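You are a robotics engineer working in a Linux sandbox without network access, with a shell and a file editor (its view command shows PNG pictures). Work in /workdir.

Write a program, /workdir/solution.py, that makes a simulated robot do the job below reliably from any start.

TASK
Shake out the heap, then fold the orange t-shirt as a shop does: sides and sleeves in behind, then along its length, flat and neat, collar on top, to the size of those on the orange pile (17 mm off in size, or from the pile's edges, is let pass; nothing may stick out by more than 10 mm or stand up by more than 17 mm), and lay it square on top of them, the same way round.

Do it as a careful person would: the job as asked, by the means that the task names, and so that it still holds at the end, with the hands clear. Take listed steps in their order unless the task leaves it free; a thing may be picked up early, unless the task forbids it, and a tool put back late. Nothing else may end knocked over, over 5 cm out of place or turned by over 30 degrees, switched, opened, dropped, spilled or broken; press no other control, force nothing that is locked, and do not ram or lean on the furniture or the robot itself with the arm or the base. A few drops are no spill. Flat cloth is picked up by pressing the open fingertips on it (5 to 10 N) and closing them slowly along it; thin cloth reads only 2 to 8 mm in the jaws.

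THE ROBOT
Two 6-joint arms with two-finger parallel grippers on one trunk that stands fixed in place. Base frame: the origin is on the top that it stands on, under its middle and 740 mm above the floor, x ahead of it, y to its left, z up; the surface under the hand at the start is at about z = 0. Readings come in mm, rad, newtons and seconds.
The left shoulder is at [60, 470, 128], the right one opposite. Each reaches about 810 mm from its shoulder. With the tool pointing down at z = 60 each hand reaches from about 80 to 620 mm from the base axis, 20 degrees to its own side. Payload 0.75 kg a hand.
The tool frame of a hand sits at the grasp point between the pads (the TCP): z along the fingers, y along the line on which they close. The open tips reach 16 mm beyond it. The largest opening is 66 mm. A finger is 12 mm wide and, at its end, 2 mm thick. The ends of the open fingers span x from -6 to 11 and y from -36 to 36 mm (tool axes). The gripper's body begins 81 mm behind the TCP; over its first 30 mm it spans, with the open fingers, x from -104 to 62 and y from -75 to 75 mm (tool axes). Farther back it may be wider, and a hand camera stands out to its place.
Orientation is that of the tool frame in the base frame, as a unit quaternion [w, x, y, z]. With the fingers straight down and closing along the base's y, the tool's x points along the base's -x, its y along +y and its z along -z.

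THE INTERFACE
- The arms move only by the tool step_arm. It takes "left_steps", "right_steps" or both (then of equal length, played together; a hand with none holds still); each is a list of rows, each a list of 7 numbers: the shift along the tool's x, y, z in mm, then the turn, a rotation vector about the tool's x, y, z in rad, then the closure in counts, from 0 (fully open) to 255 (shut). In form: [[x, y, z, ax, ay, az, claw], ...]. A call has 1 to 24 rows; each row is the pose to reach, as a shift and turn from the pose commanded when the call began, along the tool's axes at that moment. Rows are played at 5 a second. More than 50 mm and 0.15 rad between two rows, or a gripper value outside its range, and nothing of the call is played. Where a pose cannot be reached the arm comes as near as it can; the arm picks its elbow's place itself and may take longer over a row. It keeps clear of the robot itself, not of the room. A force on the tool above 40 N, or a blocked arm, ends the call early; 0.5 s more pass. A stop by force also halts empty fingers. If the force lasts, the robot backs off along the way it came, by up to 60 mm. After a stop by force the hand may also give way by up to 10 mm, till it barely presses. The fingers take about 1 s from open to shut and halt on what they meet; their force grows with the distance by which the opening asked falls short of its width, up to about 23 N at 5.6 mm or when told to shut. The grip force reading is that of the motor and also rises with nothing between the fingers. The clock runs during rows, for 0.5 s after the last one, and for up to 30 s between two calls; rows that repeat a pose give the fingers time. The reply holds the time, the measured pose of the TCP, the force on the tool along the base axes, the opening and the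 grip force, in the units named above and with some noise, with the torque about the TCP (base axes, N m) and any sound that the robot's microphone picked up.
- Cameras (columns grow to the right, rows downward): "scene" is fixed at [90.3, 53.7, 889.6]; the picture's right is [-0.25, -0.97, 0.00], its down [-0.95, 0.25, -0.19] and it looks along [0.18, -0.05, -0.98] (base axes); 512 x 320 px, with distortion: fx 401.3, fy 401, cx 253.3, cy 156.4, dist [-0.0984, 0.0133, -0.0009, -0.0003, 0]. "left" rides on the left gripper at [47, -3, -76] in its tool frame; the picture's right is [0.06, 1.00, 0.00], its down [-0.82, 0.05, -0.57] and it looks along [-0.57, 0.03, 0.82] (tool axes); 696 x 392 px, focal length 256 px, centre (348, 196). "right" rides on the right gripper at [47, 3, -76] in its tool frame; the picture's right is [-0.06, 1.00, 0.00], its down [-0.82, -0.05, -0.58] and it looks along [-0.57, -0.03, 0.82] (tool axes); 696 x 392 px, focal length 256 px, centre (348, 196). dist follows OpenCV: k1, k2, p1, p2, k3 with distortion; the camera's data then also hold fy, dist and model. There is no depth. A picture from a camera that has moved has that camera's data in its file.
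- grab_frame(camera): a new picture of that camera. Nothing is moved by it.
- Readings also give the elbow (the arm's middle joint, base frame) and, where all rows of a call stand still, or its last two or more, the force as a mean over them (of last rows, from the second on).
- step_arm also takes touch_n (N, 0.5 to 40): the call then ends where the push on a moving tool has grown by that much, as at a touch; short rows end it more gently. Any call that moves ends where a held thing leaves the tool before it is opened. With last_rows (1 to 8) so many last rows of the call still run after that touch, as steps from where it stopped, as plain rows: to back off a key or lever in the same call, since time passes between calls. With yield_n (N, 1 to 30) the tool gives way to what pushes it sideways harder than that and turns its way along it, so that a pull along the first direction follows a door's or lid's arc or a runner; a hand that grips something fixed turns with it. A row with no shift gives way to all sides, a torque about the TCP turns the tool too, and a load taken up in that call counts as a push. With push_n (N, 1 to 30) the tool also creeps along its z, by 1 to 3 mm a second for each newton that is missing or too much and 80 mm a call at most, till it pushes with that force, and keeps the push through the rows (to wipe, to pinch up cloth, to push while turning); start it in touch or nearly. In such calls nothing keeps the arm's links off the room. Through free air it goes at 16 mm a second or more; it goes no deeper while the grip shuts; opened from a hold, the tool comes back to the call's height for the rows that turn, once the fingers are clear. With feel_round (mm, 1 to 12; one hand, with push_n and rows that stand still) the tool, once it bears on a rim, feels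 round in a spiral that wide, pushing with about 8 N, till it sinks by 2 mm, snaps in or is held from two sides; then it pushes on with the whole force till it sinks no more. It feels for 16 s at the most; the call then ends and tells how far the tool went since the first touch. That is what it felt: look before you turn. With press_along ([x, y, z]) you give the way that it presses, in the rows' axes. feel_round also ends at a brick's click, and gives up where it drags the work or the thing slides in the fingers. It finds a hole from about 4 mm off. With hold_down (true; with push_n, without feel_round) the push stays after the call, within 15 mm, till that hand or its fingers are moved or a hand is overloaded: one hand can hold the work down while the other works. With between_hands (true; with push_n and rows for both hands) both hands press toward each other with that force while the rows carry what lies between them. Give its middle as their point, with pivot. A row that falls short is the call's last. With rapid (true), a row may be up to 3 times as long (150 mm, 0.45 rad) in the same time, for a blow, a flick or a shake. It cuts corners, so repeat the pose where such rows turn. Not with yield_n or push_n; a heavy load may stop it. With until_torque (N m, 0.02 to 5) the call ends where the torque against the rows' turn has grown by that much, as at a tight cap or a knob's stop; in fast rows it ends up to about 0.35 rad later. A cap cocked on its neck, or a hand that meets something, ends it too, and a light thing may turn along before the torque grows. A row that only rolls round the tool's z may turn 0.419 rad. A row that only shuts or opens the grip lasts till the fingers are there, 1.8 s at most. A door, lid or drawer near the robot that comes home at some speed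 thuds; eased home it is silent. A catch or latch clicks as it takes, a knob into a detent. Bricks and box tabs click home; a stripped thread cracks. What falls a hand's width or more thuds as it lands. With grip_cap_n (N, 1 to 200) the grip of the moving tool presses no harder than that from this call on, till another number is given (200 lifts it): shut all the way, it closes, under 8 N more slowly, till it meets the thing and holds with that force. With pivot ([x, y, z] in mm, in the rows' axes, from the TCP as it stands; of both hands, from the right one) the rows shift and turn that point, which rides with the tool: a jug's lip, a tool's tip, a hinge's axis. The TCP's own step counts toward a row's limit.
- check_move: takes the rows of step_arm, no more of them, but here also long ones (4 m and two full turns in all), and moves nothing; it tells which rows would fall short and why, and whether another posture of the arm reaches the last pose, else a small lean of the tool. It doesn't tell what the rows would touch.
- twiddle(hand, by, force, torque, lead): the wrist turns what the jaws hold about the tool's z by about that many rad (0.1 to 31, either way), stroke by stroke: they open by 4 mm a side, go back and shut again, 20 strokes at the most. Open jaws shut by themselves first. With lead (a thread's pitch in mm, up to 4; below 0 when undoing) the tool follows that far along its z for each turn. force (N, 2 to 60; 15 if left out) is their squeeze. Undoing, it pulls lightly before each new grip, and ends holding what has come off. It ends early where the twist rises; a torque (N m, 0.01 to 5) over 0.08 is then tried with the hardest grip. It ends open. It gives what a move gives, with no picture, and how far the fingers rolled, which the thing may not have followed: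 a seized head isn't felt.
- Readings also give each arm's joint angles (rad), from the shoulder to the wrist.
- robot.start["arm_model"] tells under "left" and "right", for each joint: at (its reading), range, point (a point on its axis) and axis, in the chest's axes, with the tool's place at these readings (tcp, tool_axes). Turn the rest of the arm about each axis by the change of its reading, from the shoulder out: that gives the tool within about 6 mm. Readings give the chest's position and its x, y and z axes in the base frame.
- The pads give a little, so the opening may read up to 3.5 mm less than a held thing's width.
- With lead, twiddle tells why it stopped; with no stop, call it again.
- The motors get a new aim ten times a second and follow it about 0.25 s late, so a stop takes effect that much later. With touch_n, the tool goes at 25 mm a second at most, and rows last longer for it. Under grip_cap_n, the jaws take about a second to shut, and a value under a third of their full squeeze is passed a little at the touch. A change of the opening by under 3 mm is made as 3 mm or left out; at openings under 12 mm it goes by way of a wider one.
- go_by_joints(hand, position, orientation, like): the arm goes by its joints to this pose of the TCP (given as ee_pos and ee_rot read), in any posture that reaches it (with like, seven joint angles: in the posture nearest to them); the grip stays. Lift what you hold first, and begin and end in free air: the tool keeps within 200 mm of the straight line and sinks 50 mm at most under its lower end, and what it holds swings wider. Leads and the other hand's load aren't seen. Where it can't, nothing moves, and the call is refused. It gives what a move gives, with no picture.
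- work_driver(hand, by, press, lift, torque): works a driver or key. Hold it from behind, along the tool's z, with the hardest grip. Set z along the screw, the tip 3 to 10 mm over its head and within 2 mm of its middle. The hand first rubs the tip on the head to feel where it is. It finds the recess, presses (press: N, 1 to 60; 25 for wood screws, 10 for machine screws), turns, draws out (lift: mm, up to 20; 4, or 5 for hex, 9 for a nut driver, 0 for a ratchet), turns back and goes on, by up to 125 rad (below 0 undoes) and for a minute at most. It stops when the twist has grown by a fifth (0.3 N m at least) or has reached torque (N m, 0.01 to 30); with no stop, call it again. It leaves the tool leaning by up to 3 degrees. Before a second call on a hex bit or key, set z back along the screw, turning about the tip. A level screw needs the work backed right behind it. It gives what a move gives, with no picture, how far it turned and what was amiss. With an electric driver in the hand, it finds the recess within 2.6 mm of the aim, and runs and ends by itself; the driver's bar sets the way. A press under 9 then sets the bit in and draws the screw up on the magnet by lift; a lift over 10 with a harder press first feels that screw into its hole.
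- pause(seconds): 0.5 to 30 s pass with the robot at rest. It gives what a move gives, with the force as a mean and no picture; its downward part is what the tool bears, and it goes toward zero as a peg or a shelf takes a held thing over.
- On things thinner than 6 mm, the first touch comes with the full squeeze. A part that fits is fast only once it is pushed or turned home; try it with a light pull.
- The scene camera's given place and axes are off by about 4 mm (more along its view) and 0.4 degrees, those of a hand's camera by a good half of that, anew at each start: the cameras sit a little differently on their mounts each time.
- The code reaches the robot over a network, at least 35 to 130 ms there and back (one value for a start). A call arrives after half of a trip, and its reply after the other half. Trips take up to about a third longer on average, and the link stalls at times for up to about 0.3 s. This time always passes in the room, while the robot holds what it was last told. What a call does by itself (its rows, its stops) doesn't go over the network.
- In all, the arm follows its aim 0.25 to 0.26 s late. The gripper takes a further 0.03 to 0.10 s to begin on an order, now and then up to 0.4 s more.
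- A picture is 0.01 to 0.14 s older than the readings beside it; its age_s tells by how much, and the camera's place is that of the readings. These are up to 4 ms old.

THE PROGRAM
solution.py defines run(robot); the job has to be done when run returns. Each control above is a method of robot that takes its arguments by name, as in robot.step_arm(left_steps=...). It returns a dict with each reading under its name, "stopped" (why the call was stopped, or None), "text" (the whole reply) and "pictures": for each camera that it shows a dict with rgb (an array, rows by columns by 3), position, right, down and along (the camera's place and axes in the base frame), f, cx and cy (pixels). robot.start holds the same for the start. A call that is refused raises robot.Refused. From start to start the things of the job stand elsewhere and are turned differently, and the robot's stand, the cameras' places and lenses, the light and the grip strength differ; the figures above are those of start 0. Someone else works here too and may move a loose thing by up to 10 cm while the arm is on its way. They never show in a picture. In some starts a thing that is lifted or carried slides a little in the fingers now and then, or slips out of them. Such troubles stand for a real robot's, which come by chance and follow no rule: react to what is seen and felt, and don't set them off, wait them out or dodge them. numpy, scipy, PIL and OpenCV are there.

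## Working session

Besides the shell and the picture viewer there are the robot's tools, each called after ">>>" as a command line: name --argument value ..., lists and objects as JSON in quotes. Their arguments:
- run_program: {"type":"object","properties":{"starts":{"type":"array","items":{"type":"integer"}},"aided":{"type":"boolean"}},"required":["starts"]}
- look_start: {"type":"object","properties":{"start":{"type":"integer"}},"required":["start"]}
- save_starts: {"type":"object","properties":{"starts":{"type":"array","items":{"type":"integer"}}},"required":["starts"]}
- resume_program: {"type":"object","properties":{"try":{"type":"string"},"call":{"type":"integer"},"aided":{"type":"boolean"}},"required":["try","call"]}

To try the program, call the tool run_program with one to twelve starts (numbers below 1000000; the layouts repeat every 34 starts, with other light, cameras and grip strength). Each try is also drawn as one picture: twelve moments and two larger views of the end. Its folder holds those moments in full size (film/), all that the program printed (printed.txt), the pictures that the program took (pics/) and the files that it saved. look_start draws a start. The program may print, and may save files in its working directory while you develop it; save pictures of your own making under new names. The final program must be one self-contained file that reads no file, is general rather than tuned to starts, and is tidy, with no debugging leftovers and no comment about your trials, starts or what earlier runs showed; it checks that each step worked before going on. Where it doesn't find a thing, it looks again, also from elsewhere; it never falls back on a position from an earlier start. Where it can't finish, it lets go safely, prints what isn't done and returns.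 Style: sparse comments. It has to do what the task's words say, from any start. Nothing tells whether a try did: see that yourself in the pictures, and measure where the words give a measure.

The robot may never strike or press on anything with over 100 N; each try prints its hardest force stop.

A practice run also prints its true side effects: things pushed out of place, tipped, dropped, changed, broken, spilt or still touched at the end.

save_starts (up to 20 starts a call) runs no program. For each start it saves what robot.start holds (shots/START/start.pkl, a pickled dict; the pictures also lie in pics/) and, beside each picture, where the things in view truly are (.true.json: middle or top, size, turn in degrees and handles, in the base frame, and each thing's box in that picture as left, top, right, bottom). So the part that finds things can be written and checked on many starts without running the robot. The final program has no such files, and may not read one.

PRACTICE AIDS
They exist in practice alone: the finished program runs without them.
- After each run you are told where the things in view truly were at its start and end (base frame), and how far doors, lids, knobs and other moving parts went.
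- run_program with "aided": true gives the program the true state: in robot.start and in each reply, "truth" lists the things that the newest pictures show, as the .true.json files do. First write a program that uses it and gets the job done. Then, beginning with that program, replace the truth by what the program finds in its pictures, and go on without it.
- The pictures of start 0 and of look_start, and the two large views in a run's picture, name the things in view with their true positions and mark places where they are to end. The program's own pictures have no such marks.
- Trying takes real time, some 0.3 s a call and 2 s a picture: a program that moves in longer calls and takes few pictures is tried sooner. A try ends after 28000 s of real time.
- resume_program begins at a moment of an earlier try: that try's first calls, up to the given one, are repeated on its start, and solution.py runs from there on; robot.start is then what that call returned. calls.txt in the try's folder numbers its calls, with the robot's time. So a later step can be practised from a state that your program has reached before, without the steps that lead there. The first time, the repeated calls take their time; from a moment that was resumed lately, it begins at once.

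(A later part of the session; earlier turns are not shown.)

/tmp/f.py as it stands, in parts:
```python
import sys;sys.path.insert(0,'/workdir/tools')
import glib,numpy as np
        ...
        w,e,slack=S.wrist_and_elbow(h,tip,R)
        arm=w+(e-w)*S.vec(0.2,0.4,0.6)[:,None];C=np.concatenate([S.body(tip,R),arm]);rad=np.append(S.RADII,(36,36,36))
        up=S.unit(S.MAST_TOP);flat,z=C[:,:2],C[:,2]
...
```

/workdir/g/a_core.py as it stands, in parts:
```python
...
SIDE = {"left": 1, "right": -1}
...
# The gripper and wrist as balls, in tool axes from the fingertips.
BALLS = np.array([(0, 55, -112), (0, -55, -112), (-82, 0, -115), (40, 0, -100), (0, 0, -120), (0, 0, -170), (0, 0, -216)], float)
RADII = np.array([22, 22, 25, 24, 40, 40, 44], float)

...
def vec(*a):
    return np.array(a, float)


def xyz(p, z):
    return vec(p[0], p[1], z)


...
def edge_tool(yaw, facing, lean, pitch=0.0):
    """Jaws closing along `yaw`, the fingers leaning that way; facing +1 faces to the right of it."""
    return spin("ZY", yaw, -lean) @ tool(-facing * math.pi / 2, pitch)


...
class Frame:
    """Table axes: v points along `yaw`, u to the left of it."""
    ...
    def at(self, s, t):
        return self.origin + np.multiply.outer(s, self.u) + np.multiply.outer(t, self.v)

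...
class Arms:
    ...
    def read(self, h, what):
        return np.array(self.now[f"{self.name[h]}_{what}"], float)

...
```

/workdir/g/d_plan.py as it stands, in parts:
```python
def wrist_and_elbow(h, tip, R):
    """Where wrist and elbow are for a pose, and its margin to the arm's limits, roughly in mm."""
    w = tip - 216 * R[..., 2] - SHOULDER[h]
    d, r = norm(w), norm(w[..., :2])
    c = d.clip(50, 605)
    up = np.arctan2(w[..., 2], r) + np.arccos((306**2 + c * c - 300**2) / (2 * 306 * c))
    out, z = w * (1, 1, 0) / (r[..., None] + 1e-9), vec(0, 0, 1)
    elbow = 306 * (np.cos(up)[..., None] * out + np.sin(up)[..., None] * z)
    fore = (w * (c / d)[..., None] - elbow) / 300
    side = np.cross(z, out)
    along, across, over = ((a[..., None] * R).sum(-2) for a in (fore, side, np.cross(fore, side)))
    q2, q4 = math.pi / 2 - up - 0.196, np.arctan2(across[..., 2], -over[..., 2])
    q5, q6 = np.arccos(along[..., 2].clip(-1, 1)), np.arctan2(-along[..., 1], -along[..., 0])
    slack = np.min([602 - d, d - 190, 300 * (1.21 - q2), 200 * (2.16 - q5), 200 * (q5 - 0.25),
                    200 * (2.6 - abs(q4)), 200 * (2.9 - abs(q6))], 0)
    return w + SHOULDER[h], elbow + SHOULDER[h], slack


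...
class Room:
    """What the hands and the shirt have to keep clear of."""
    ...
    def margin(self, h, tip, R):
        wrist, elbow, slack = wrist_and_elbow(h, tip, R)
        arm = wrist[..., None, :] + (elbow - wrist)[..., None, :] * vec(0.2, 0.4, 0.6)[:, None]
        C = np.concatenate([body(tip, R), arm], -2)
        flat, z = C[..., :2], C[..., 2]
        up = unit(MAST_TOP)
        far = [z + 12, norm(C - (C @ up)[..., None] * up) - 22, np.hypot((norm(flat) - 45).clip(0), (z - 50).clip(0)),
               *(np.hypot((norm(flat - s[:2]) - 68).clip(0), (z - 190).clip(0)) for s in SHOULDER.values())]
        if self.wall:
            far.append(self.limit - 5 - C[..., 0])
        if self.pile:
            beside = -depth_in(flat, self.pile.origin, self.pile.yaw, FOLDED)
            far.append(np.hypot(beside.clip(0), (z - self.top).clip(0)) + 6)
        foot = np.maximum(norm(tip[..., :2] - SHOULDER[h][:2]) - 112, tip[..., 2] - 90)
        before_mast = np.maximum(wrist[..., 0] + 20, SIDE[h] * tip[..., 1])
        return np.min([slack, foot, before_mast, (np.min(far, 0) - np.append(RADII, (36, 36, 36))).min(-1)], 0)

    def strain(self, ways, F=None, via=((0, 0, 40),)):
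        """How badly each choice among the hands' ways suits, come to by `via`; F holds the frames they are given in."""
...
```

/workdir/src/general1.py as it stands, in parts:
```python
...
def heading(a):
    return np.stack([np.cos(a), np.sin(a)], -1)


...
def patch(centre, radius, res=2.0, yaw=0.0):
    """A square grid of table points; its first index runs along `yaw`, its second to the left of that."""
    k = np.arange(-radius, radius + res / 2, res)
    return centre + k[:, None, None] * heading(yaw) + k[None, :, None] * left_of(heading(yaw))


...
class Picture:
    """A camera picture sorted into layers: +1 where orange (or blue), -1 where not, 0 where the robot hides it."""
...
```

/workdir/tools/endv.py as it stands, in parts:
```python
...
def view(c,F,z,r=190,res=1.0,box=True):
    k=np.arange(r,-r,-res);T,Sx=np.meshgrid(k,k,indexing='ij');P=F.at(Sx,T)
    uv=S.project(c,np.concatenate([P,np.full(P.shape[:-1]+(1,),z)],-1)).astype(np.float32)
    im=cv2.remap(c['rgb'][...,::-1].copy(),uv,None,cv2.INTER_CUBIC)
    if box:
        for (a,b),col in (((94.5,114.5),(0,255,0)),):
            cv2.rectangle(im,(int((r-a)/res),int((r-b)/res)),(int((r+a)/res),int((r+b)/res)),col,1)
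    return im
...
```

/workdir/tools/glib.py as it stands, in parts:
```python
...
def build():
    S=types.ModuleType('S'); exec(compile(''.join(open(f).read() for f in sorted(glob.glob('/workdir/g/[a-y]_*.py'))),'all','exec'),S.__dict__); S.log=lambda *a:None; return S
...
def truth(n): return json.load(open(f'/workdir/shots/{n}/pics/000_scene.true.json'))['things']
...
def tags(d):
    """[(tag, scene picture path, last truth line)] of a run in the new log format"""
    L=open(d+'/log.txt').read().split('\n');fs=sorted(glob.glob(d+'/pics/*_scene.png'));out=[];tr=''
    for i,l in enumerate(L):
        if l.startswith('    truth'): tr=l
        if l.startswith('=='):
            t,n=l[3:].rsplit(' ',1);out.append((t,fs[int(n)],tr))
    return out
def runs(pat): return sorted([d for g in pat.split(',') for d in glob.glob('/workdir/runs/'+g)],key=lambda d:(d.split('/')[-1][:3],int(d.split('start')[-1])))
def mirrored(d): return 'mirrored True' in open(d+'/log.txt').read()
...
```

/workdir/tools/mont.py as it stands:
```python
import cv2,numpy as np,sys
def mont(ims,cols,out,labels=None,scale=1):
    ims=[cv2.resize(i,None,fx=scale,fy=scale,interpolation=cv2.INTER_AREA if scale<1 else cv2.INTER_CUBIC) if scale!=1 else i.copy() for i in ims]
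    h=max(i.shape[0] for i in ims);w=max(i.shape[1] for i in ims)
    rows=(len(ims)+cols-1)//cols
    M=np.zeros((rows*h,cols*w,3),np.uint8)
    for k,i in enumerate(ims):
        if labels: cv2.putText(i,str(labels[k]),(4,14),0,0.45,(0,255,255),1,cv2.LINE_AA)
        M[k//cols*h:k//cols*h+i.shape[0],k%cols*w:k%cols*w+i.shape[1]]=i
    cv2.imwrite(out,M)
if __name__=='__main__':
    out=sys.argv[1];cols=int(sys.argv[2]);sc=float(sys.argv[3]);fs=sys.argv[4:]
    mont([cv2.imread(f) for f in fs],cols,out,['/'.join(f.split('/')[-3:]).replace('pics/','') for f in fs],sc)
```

View /workdir/view/a.png

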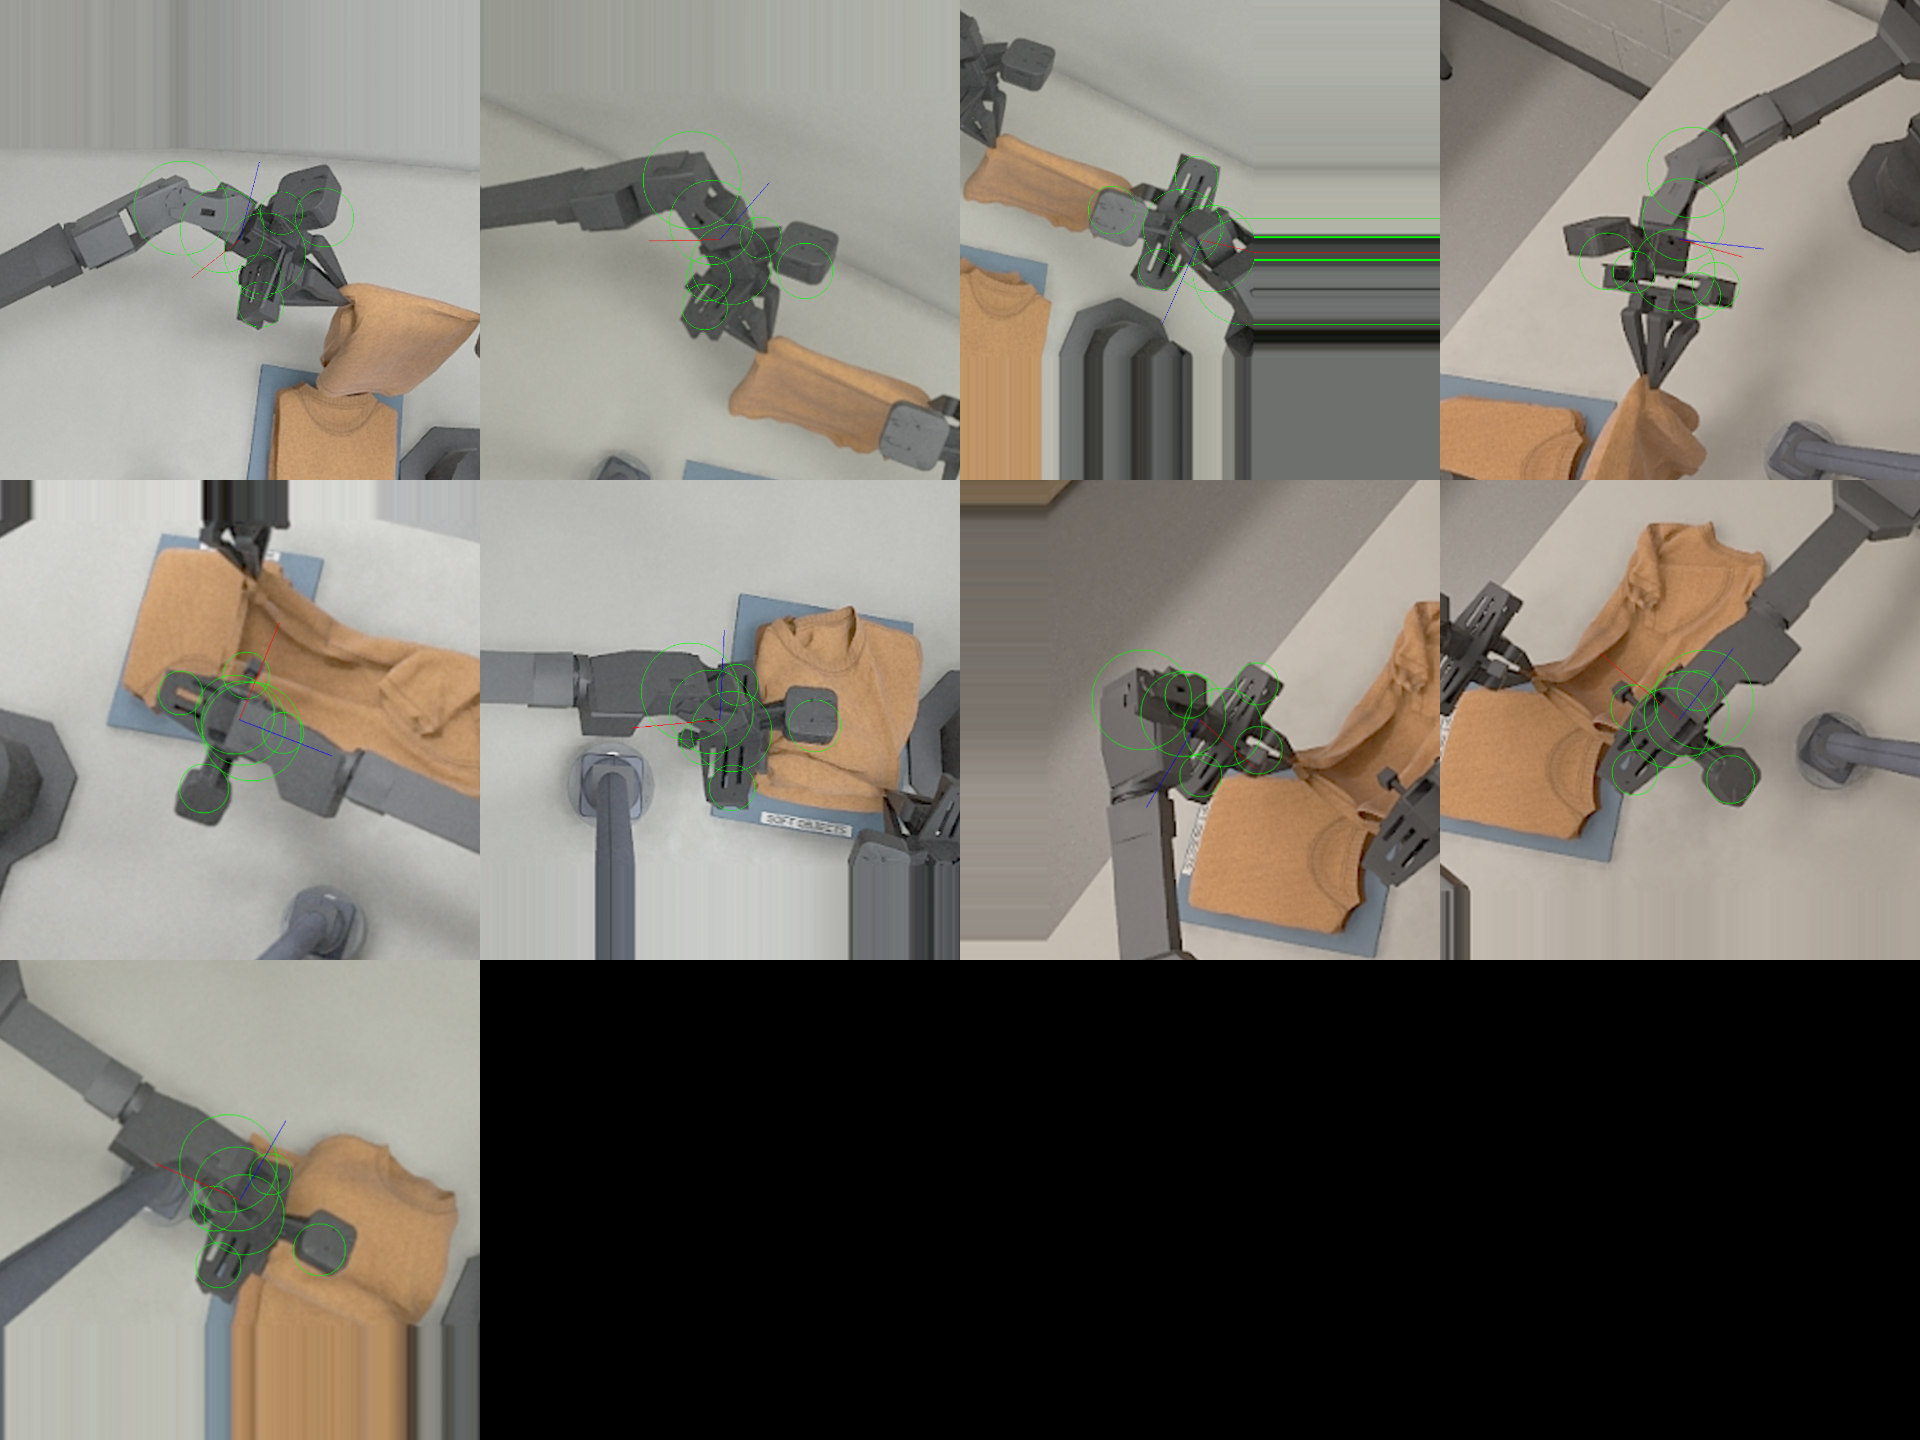

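```bash
cd /workdir && python3 - <<'E'
p='g/a_core.py';s=open(p).read()
s=s.replace("""BALLS = np.array([(0, 55, -112), (0, -55, -112), (-82, 0, -115), (40, 0, -100), (0, 0, -120), (0, 0, -170), (0, 0, -216)], float)
RADII = np.array([22, 22, 25, 24, 40, 40, 44], float)""","""BALLS = np.array([(0, 57, -112), (0, -57, -112), (-80, 0, -120), (-80, 0, -152), (40, 0, -100), (0, 0, -120), (0, 0, -170), (0, 0, -216)], float)
RADII = np.array([24, 24, 29, 30, 24, 40, 40, 42], float)""")
open(p,'w').write(s)
p='g/d_plan.py';s=open(p).read()
s=s.replace("slack = np.min([602 - d, d - 190, ","slack = np.min([602 - d, d - 196, r - 45, ")
s=s.replace("vec(0.2, 0.4, 0.6)[:, None]","vec(0.2, 0.33, 0.6)[:, None]").replace("np.append(RADII, (36, 36, 36))","np.append(RADII, (70, 70, 36))")
open(p,'w').write(s)
E
sed -i 's/S.vec(0.2,0.4,0.6)/S.vec(0.2,0.33,0.6)/; s/(36,36,36)/(70,70,36)/' /tmp/f.py; python3 /tmp/f.py | grep -v base | cut -c1-120 | grep 'mast\|gap' 
cat > /tmp/r.py <<'E'
import sys;sys.path.insert(0,'/workdir/tools')
import glib,numpy as np,fake3,math
S=glib.build();vec=S.vec;xyz=S.xyz
for n in range(34):
    T=glib.truth(n);p=[t for t in T if t['name'].startswith('folded') and t['centre'][2]>30]
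    x,y,a=(*p[0]['centre'][:2],p[0]['yaw']+90) if p else fake3.PILES[n]
    if y>0:y,a=-y,-a
    pile=S.Frame((x,y),np.radians(a));room=S.Room();room.pile=pile;room.limit=900
    sg=1 if pile.u[1]>0 else -1
    def ways(t,z,s,skews,pitches,leans,wp):
        sk,pi,le=(a.ravel() for a in np.meshgrid(skews,pitches,leans));W={}
        for h in S.HANDS:
            k=S.SIDE[h]*sg
            W[h]=(np.tile(xyz(pile.at(k*72+s*sg,t),z),(len(sk),1)),S.edge_tool(pile.yaw+np.pi+sk,-k,le,pi),20*abs(sk)+wp*abs(pi-.45)+5*abs(le-.6))
        return W
    out=[]
    for s in range(0,200,15):
        e=room.strain(ways(50,64,s,(-.2,0,.2),np.arange(.25,1.1,.1),(0.0,.3,.55,.8),20),via=[xyz(65*pile.v,15)]).min()
        if e<45:break
    W=ways(50,64,s,(-.2,0,.2),np.arange(.25,1.1,.1),(0.0,.3,.55,.8),20);st=room.strain(W,via=[xyz(65*pile.v,15)]);i,j=np.unravel_index(st.argmin(),st.shape)
    pp=[round(float(a.ravel()[k]),2) for k in(i,j) for a in np.meshgrid((-.2,0,.2),np.arange(.25,1.1,.1),(0.0,.3,.55,.8))]
    for t in range(-100,60,10):
        W=ways(t,215,s,(-.5,-.25,0,.25,.5),np.arange(-.2,1.3,.15),np.arange(0,1.5,.2),8)
        m=[room.margin(h,*W[h][:2]).max() for h in S.HANDS]
        c=room.strain(W,via=()).min()
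        if c<45:break
    print(n,pile.origin.round(),round(a),'s',s,'end',round(e),pp,'short',t+100,'start',round(c),np.round(m))
E
python3 /tmp/r.py
```

```text
    mast [ 96.  34. 118. 128.  26.  41.  54.  66.   6.   2.  71.] foot [116.  81. 115. 140.  80.  81. 129. 172. 141. 144
    mast [ 98.  34. 119. 128.  27.  42.  55.  66.   6.   2.  70.] foot [114.  76. 112. 137.  75.  77. 125. 168. 137. 140
    mast [101.  42. 126. 135.  31.  47.  60.  71.  13.  10.  78.] foot [116.  72. 117. 140.  74.  77. 124. 166. 136. 140
    mast [410. 400. 319. 323. 440. 387. 394. 399. 374. 377. 423.] foot [382. 378. 297. 307. 413. 362. 378. 394. 386. 403
    mast [424. 416. 334. 337. 455. 402. 408. 413. 384. 386. 432.] foot [403. 405. 325. 338. 435. 388. 407. 428. 414. 427
    mast [427. 415. 335. 338. 456. 403. 409. 412. 384. 386. 432.] foot [407. 404. 326. 339. 436. 389. 408. 429. 416. 429
    mast [ 79. 113. 156. 150.  51.  69.  65.  60.  14.  19.  96.] foot [123. 121. 179. 196.  79. 104. 143. 181. 158. 163
   gap 122.48483521603927
    mast [103.  70.   1.   3. 112.  60.  65.  67.  54.  74. 167.] foot [186. 172. 169. 200. 176. 167. 216. 259. 240. 249
    mast [103.  71.   2.   3. 112.  60.  65.  68.  54.  74. 167.] foot [186. 172. 169. 200. 176. 167. 216. 259. 240. 249
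    mast [ 22.  88.  14.  19.  71.  31.  48.  61.  84. 117. 222.] foot [100. 105. 102. 132.  86.  83. 133. 177. 196. 230
    mast [344. 306. 242. 241. 359. 305. 305. 303. 303. 323. 400.] foot [317. 284. 218. 224. 334. 281. 292. 306. 324. 355
    mast [385. 457. 356. 358. 449. 404. 409. 413. 426. 454. 550.] foot [422. 489. 413. 433. 471. 442. 473. 502. 497. 515
    mast [384. 454. 353. 355. 447. 402. 408. 411. 431. 463. 564.] foot [421. 487. 410. 431. 470. 440. 471. 500. 500. 520
    mast [284. 320. 219. 210. 338. 280. 268. 256. 209. 202. 238.] foot [269. 312. 212. 219. 323. 272. 283. 297. 260. 259
    mast [160. 148. 216. 206. 111. 128. 114. 100.  95. 117. 208.] foot [189. 166. 241. 253. 132. 160. 189. 220. 219. 240
   gap 4.00838786657804
    mast [282. 322. 221. 212. 338. 280. 268. 255. 206. 197. 229.] foot [255. 302. 199. 200. 312. 258. 262. 271. 232. 231
    mast [157. 135. 206. 197. 104. 120. 106.  91.  85. 106. 195.] foot [159. 129. 209. 218.  97. 124. 149. 177. 182. 207
   gap 7.806944369113474
    mast [364. 318. 263. 255. 378. 322. 311. 304. 261. 257. 294.] foot [368. 376. 283. 283. 408. 352. 354. 359. 326. 327
0 [  99. -257.] -5 s 0 end 8 [0.0, 0.65, 0.0, 0.0, 0.45, 0.8] short 0 start 2 [ 76. 105.]
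1 [ 345. -298.] -161 s 0 end 14 [0.0, 1.05, 0.55, 0.0, 0.45, 0.3] short 0 start 7 [ 34. 186.]
2 [  20. -252.] -3 s 0 end 14 [0.0, 0.55, 0.3, 0.2, 0.25, 0.8] short 0 start 2 [ 50. 125.]
3 [ 150. -202.] 7 s 0 end 1 [0.0, 0.45, 0.55, 0.0, 0.45, 0.55] short 0 start 1 [ 95. 116.]
4 [  -7. -217.] 17 s 0 end 1 [0.0, 0.45, 0.55, 0.0, 0.45, 0.8] short 0 start 7 [ 27. 125.]
5 [ 341. -236.] -206 s 0 end 3 [0.0, 0.45, 0.55, 0.0, 0.35, 0.55] short 0 start 21 [  5. 189.]
6 [ 314. -333.] -175 s 0 end 21 [0.0, 0.95, 0.55, 0.2, 0.65, 0.0] short 0 start 30 [  1. 187.]
7 [ 315. -154.] -173 s 0 end 2 [0.0, 0.45, 0.55, 0.0, 0.45, 0.3] short 0 start 1 [112. 181.]
8 [ -40. -235.] 0 s 0 end 34 [0.0, 0.45, 0.3, 0.2, 0.25, 0.8] short 0 start 7 [ 21. 146.]
9 [  78. -217.] -1 s 0 end 3 [0.0, 0.45, 0.3, 0.0, 0.45, 0.8] short 0 start 1 [ 65. 125.]
10 [ 120. -252.] -4 s 0 end 7 [0.0, 0.65, 0.0, 0.0, 0.45, 0.55] short 0 start 2 [ 85. 101.]
11 [ 181. -209.] -4 s 0 end 5 [0.0, 0.55, 0.0, 0.0, 0.45, 0.55] short 0 start 1 [121. 121.]
12 [ 321. -254.] -185 s 0 end 5 [0.0, 0.45, 0.55, 0.0, 0.35, 0.0] short 0 start 5 [ 37. 190.]
13 [ 324. -267.] -191 s 0 end 7 [0.0, 0.45, 0.55, 0.0, 0.25, 0.0] short 0 start 16 [ 14. 189.]
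14 [ 190. -245.] 8 s 0 end 4 [0.0, 0.65, 0.55, 0.0, 0.45, 0.55] short 0 start 2 [103.  93.]
15 [ 252. -191.] -197 s 0 end 4 [0.0, 0.45, 0.55, 0.0, 0.35, 0.3] short 0 start 2 [ 80. 181.]
16 [  89. -270.] -6 s 0 end 12 [0.0, 0.75, 0.0, 0.0, 0.35, 0.8] short 0 start 3 [ 75. 102.]
17 [ 164. -238.] -26 s 0 end 30 [0.2, 1.05, 0.0, 0.0, 0.35, 0.8] short 0 start 3 [128. 125.]
18 [  -3. -210.] 6 s 0 end 5 [0.0, 0.45, 0.55, 0.0, 0.25, 0.55] short 0 start 3 [ 36. 125.]
19 [   6. -219.] 9 s 0 end 3 [0.0, 0.45, 0.55, 0.0, 0.35, 0.8] short 0 start 3 [ 40. 125.]
20 [ 351. -309.] -182 s 0 end 10 [0.0, 0.75, 0.8, 0.0, 0.45, 0.0] short 10 start 43 [ -3. 189.]
21 [ 309. -376.] -200 s 30 end 41 [0.0, 0.65, 0.8, 0.2, 0.25, 0.0] short 100 start 28 [  1. 129.]
22 [ 331. -136.] -167 s 0 end 2 [0.0, 0.45, 0.55, 0.0, 0.45, 0.3] short 0 start 1 [117. 170.]
23 [ -40. -250.] 0 s 15 end 34 [0.0, 0.45, 0.3, 0.2, 0.25, 0.8] short 0 start 7 [ 21. 146.]
24 [ -96. -222.] 18 s 0 end 16 [-0.2, 0.25, 0.8, 0.0, 0.25, 0.0] short 50 start 27 [  2. 133.]
25 [ -85. -200.] 0 s 0 end 10 [0.0, 0.35, 0.55, 0.0, 0.25, 0.0] short 10 start 30 [ -0. 175.]
26 [  33. -202.] -6 s 0 end 5 [0.0, 0.45, 0.55, 0.0, 0.25, 0.8] short 0 start 1 [ 46. 134.]
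27 [ -70. -235.] -5 s 0 end 41 [0.0, 0.45, 0.55, -0.2, 0.25, 0.0] short 0 start 21 [  6. 169.]
28 [ 351. -392.] -186 s 30 end 37 [0.2, 1.05, 0.8, 0.0, 0.45, 0.0] short 120 start 41 [ -3. 157.]
29 [  46. -238.] 8 s 0 end 1 [0.0, 0.45, 0.55, 0.0, 0.45, 0.8] short 0 start 2 [ 55. 115.]
30 [ 327. -384.] -179 s 15 end 37 [0.0, 1.05, 0.8, 0.2, 0.45, 0.0] short 120 start 42 [ -1. 138.]
31 [ 199. -219.] 19 s 0 end 1 [0.0, 0.45, 0.55, 0.0, 0.45, 0.55] short 0 start 1 [106. 105.]
32 [ 351. -156.] -155 s 0 end 2 [0.0, 0.45, 0.55, 0.0, 0.45, 0.3] short 0 start 1 [121. 165.]
33 [ -23. -249.] 3 s 0 end 21 [0.0, 0.45, 0.3, 0.2, 0.25, 0.8] short 0 start 4 [ 24. 125.]
```

```bash
cd /workdir && cat > tools/stackv.py <<'E'
import sys; sys.path.insert(0,'/workdir/tools')
from mont import mont; import glib,cv2,glob,numpy as np,re
from endv import view,S
ims=[];lab=[]
for d in glib.runs(sys.argv[1]):
    x=[x for x in glib.tags(d) if x[0]==sys.argv[2]]
    if not x: continue
    _,f,tr=x[-1];K=np.array(eval(tr.split()[1]),float);c=glib.cam(f,glib.mirrored(d))
    V=S.Map([S.Picture(c)],12);cen=K[2:4,:2].mean(0)
    P=S.patch(cen,170,1.5);m=(V.at(P)>0).astype(np.uint8)
    n,l=cv2.connectedComponents(m);m=l==l[113,113]
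    (cx,cy),(w,h),a=cv2.minAreaRect(P[m].astype(np.float32));cen=np.array([cx,cy])
    yaw=max(np.radians(a)+np.arange(4)*np.pi/2,key=lambda y:S.heading(y)@(K[4,:2]-cen));F=S.Frame(cen,yaw)
    s,t=F.of(P[m]);ks,kt=F.of(K[:,:2])
    print(d[-7:],'L',round(np.ptp(t)),'W',round(np.ptp(s)),'hem short of top',(t.max()-kt[:2]).round(),'hem s',ks[:2].round(),'nape',round(t.max()-kt[4]),round(ks[4]),'top',tr.split()[-1])
    ims.append(view(c,F,15,160,0.7));lab.append(d.split('start')[-1])
mont(ims,int(sys.argv[3]),'/workdir/view/a.png',lab)
E
python3 tools/stackv.py '016_*' stack 4
```

```text
start35 L 220 W 216 hem short of top [ 5. 22.] hem s [-78.  44.] nape 2 14 top 38.0
start36 L 230 W 204 hem short of top [31. 38.] hem s [-70.  44.] nape 19 15 top 37.0
start37 L 222 W 192 hem short of top [24.  7.] hem s [-1. 62.] nape 11 26 top 36.0
start38 L 212 W 198 hem short of top [2. 3.] hem s [-69.  27.] nape 12 -6 top 36.0
start39 L 224 W 208 hem short of top [17. 18.] hem s [ 67. -53.] nape 7 14 top 54.0
start45 L 222 W 213 hem short of top [76. 56.] hem s [-88.  71.] nape 14 6 top 51.0
start46 L 220 W 195 hem short of top [ 9. 13.] hem s [-70.  27.] nape 4 26 top 42.0
start64 L 229 W 202 hem short of top [14. 26.] hem s [-79.  42.] nape -3 19 top 48.0
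start67 L 219 W 207 hem short of top [23. 23.] hem s [-78.  18.] nape 16 29 top 42.0
start68 L 223 W 193 hem short of top [28. 33.] hem s [-49.  37.] nape 18 16 top 41.0
```

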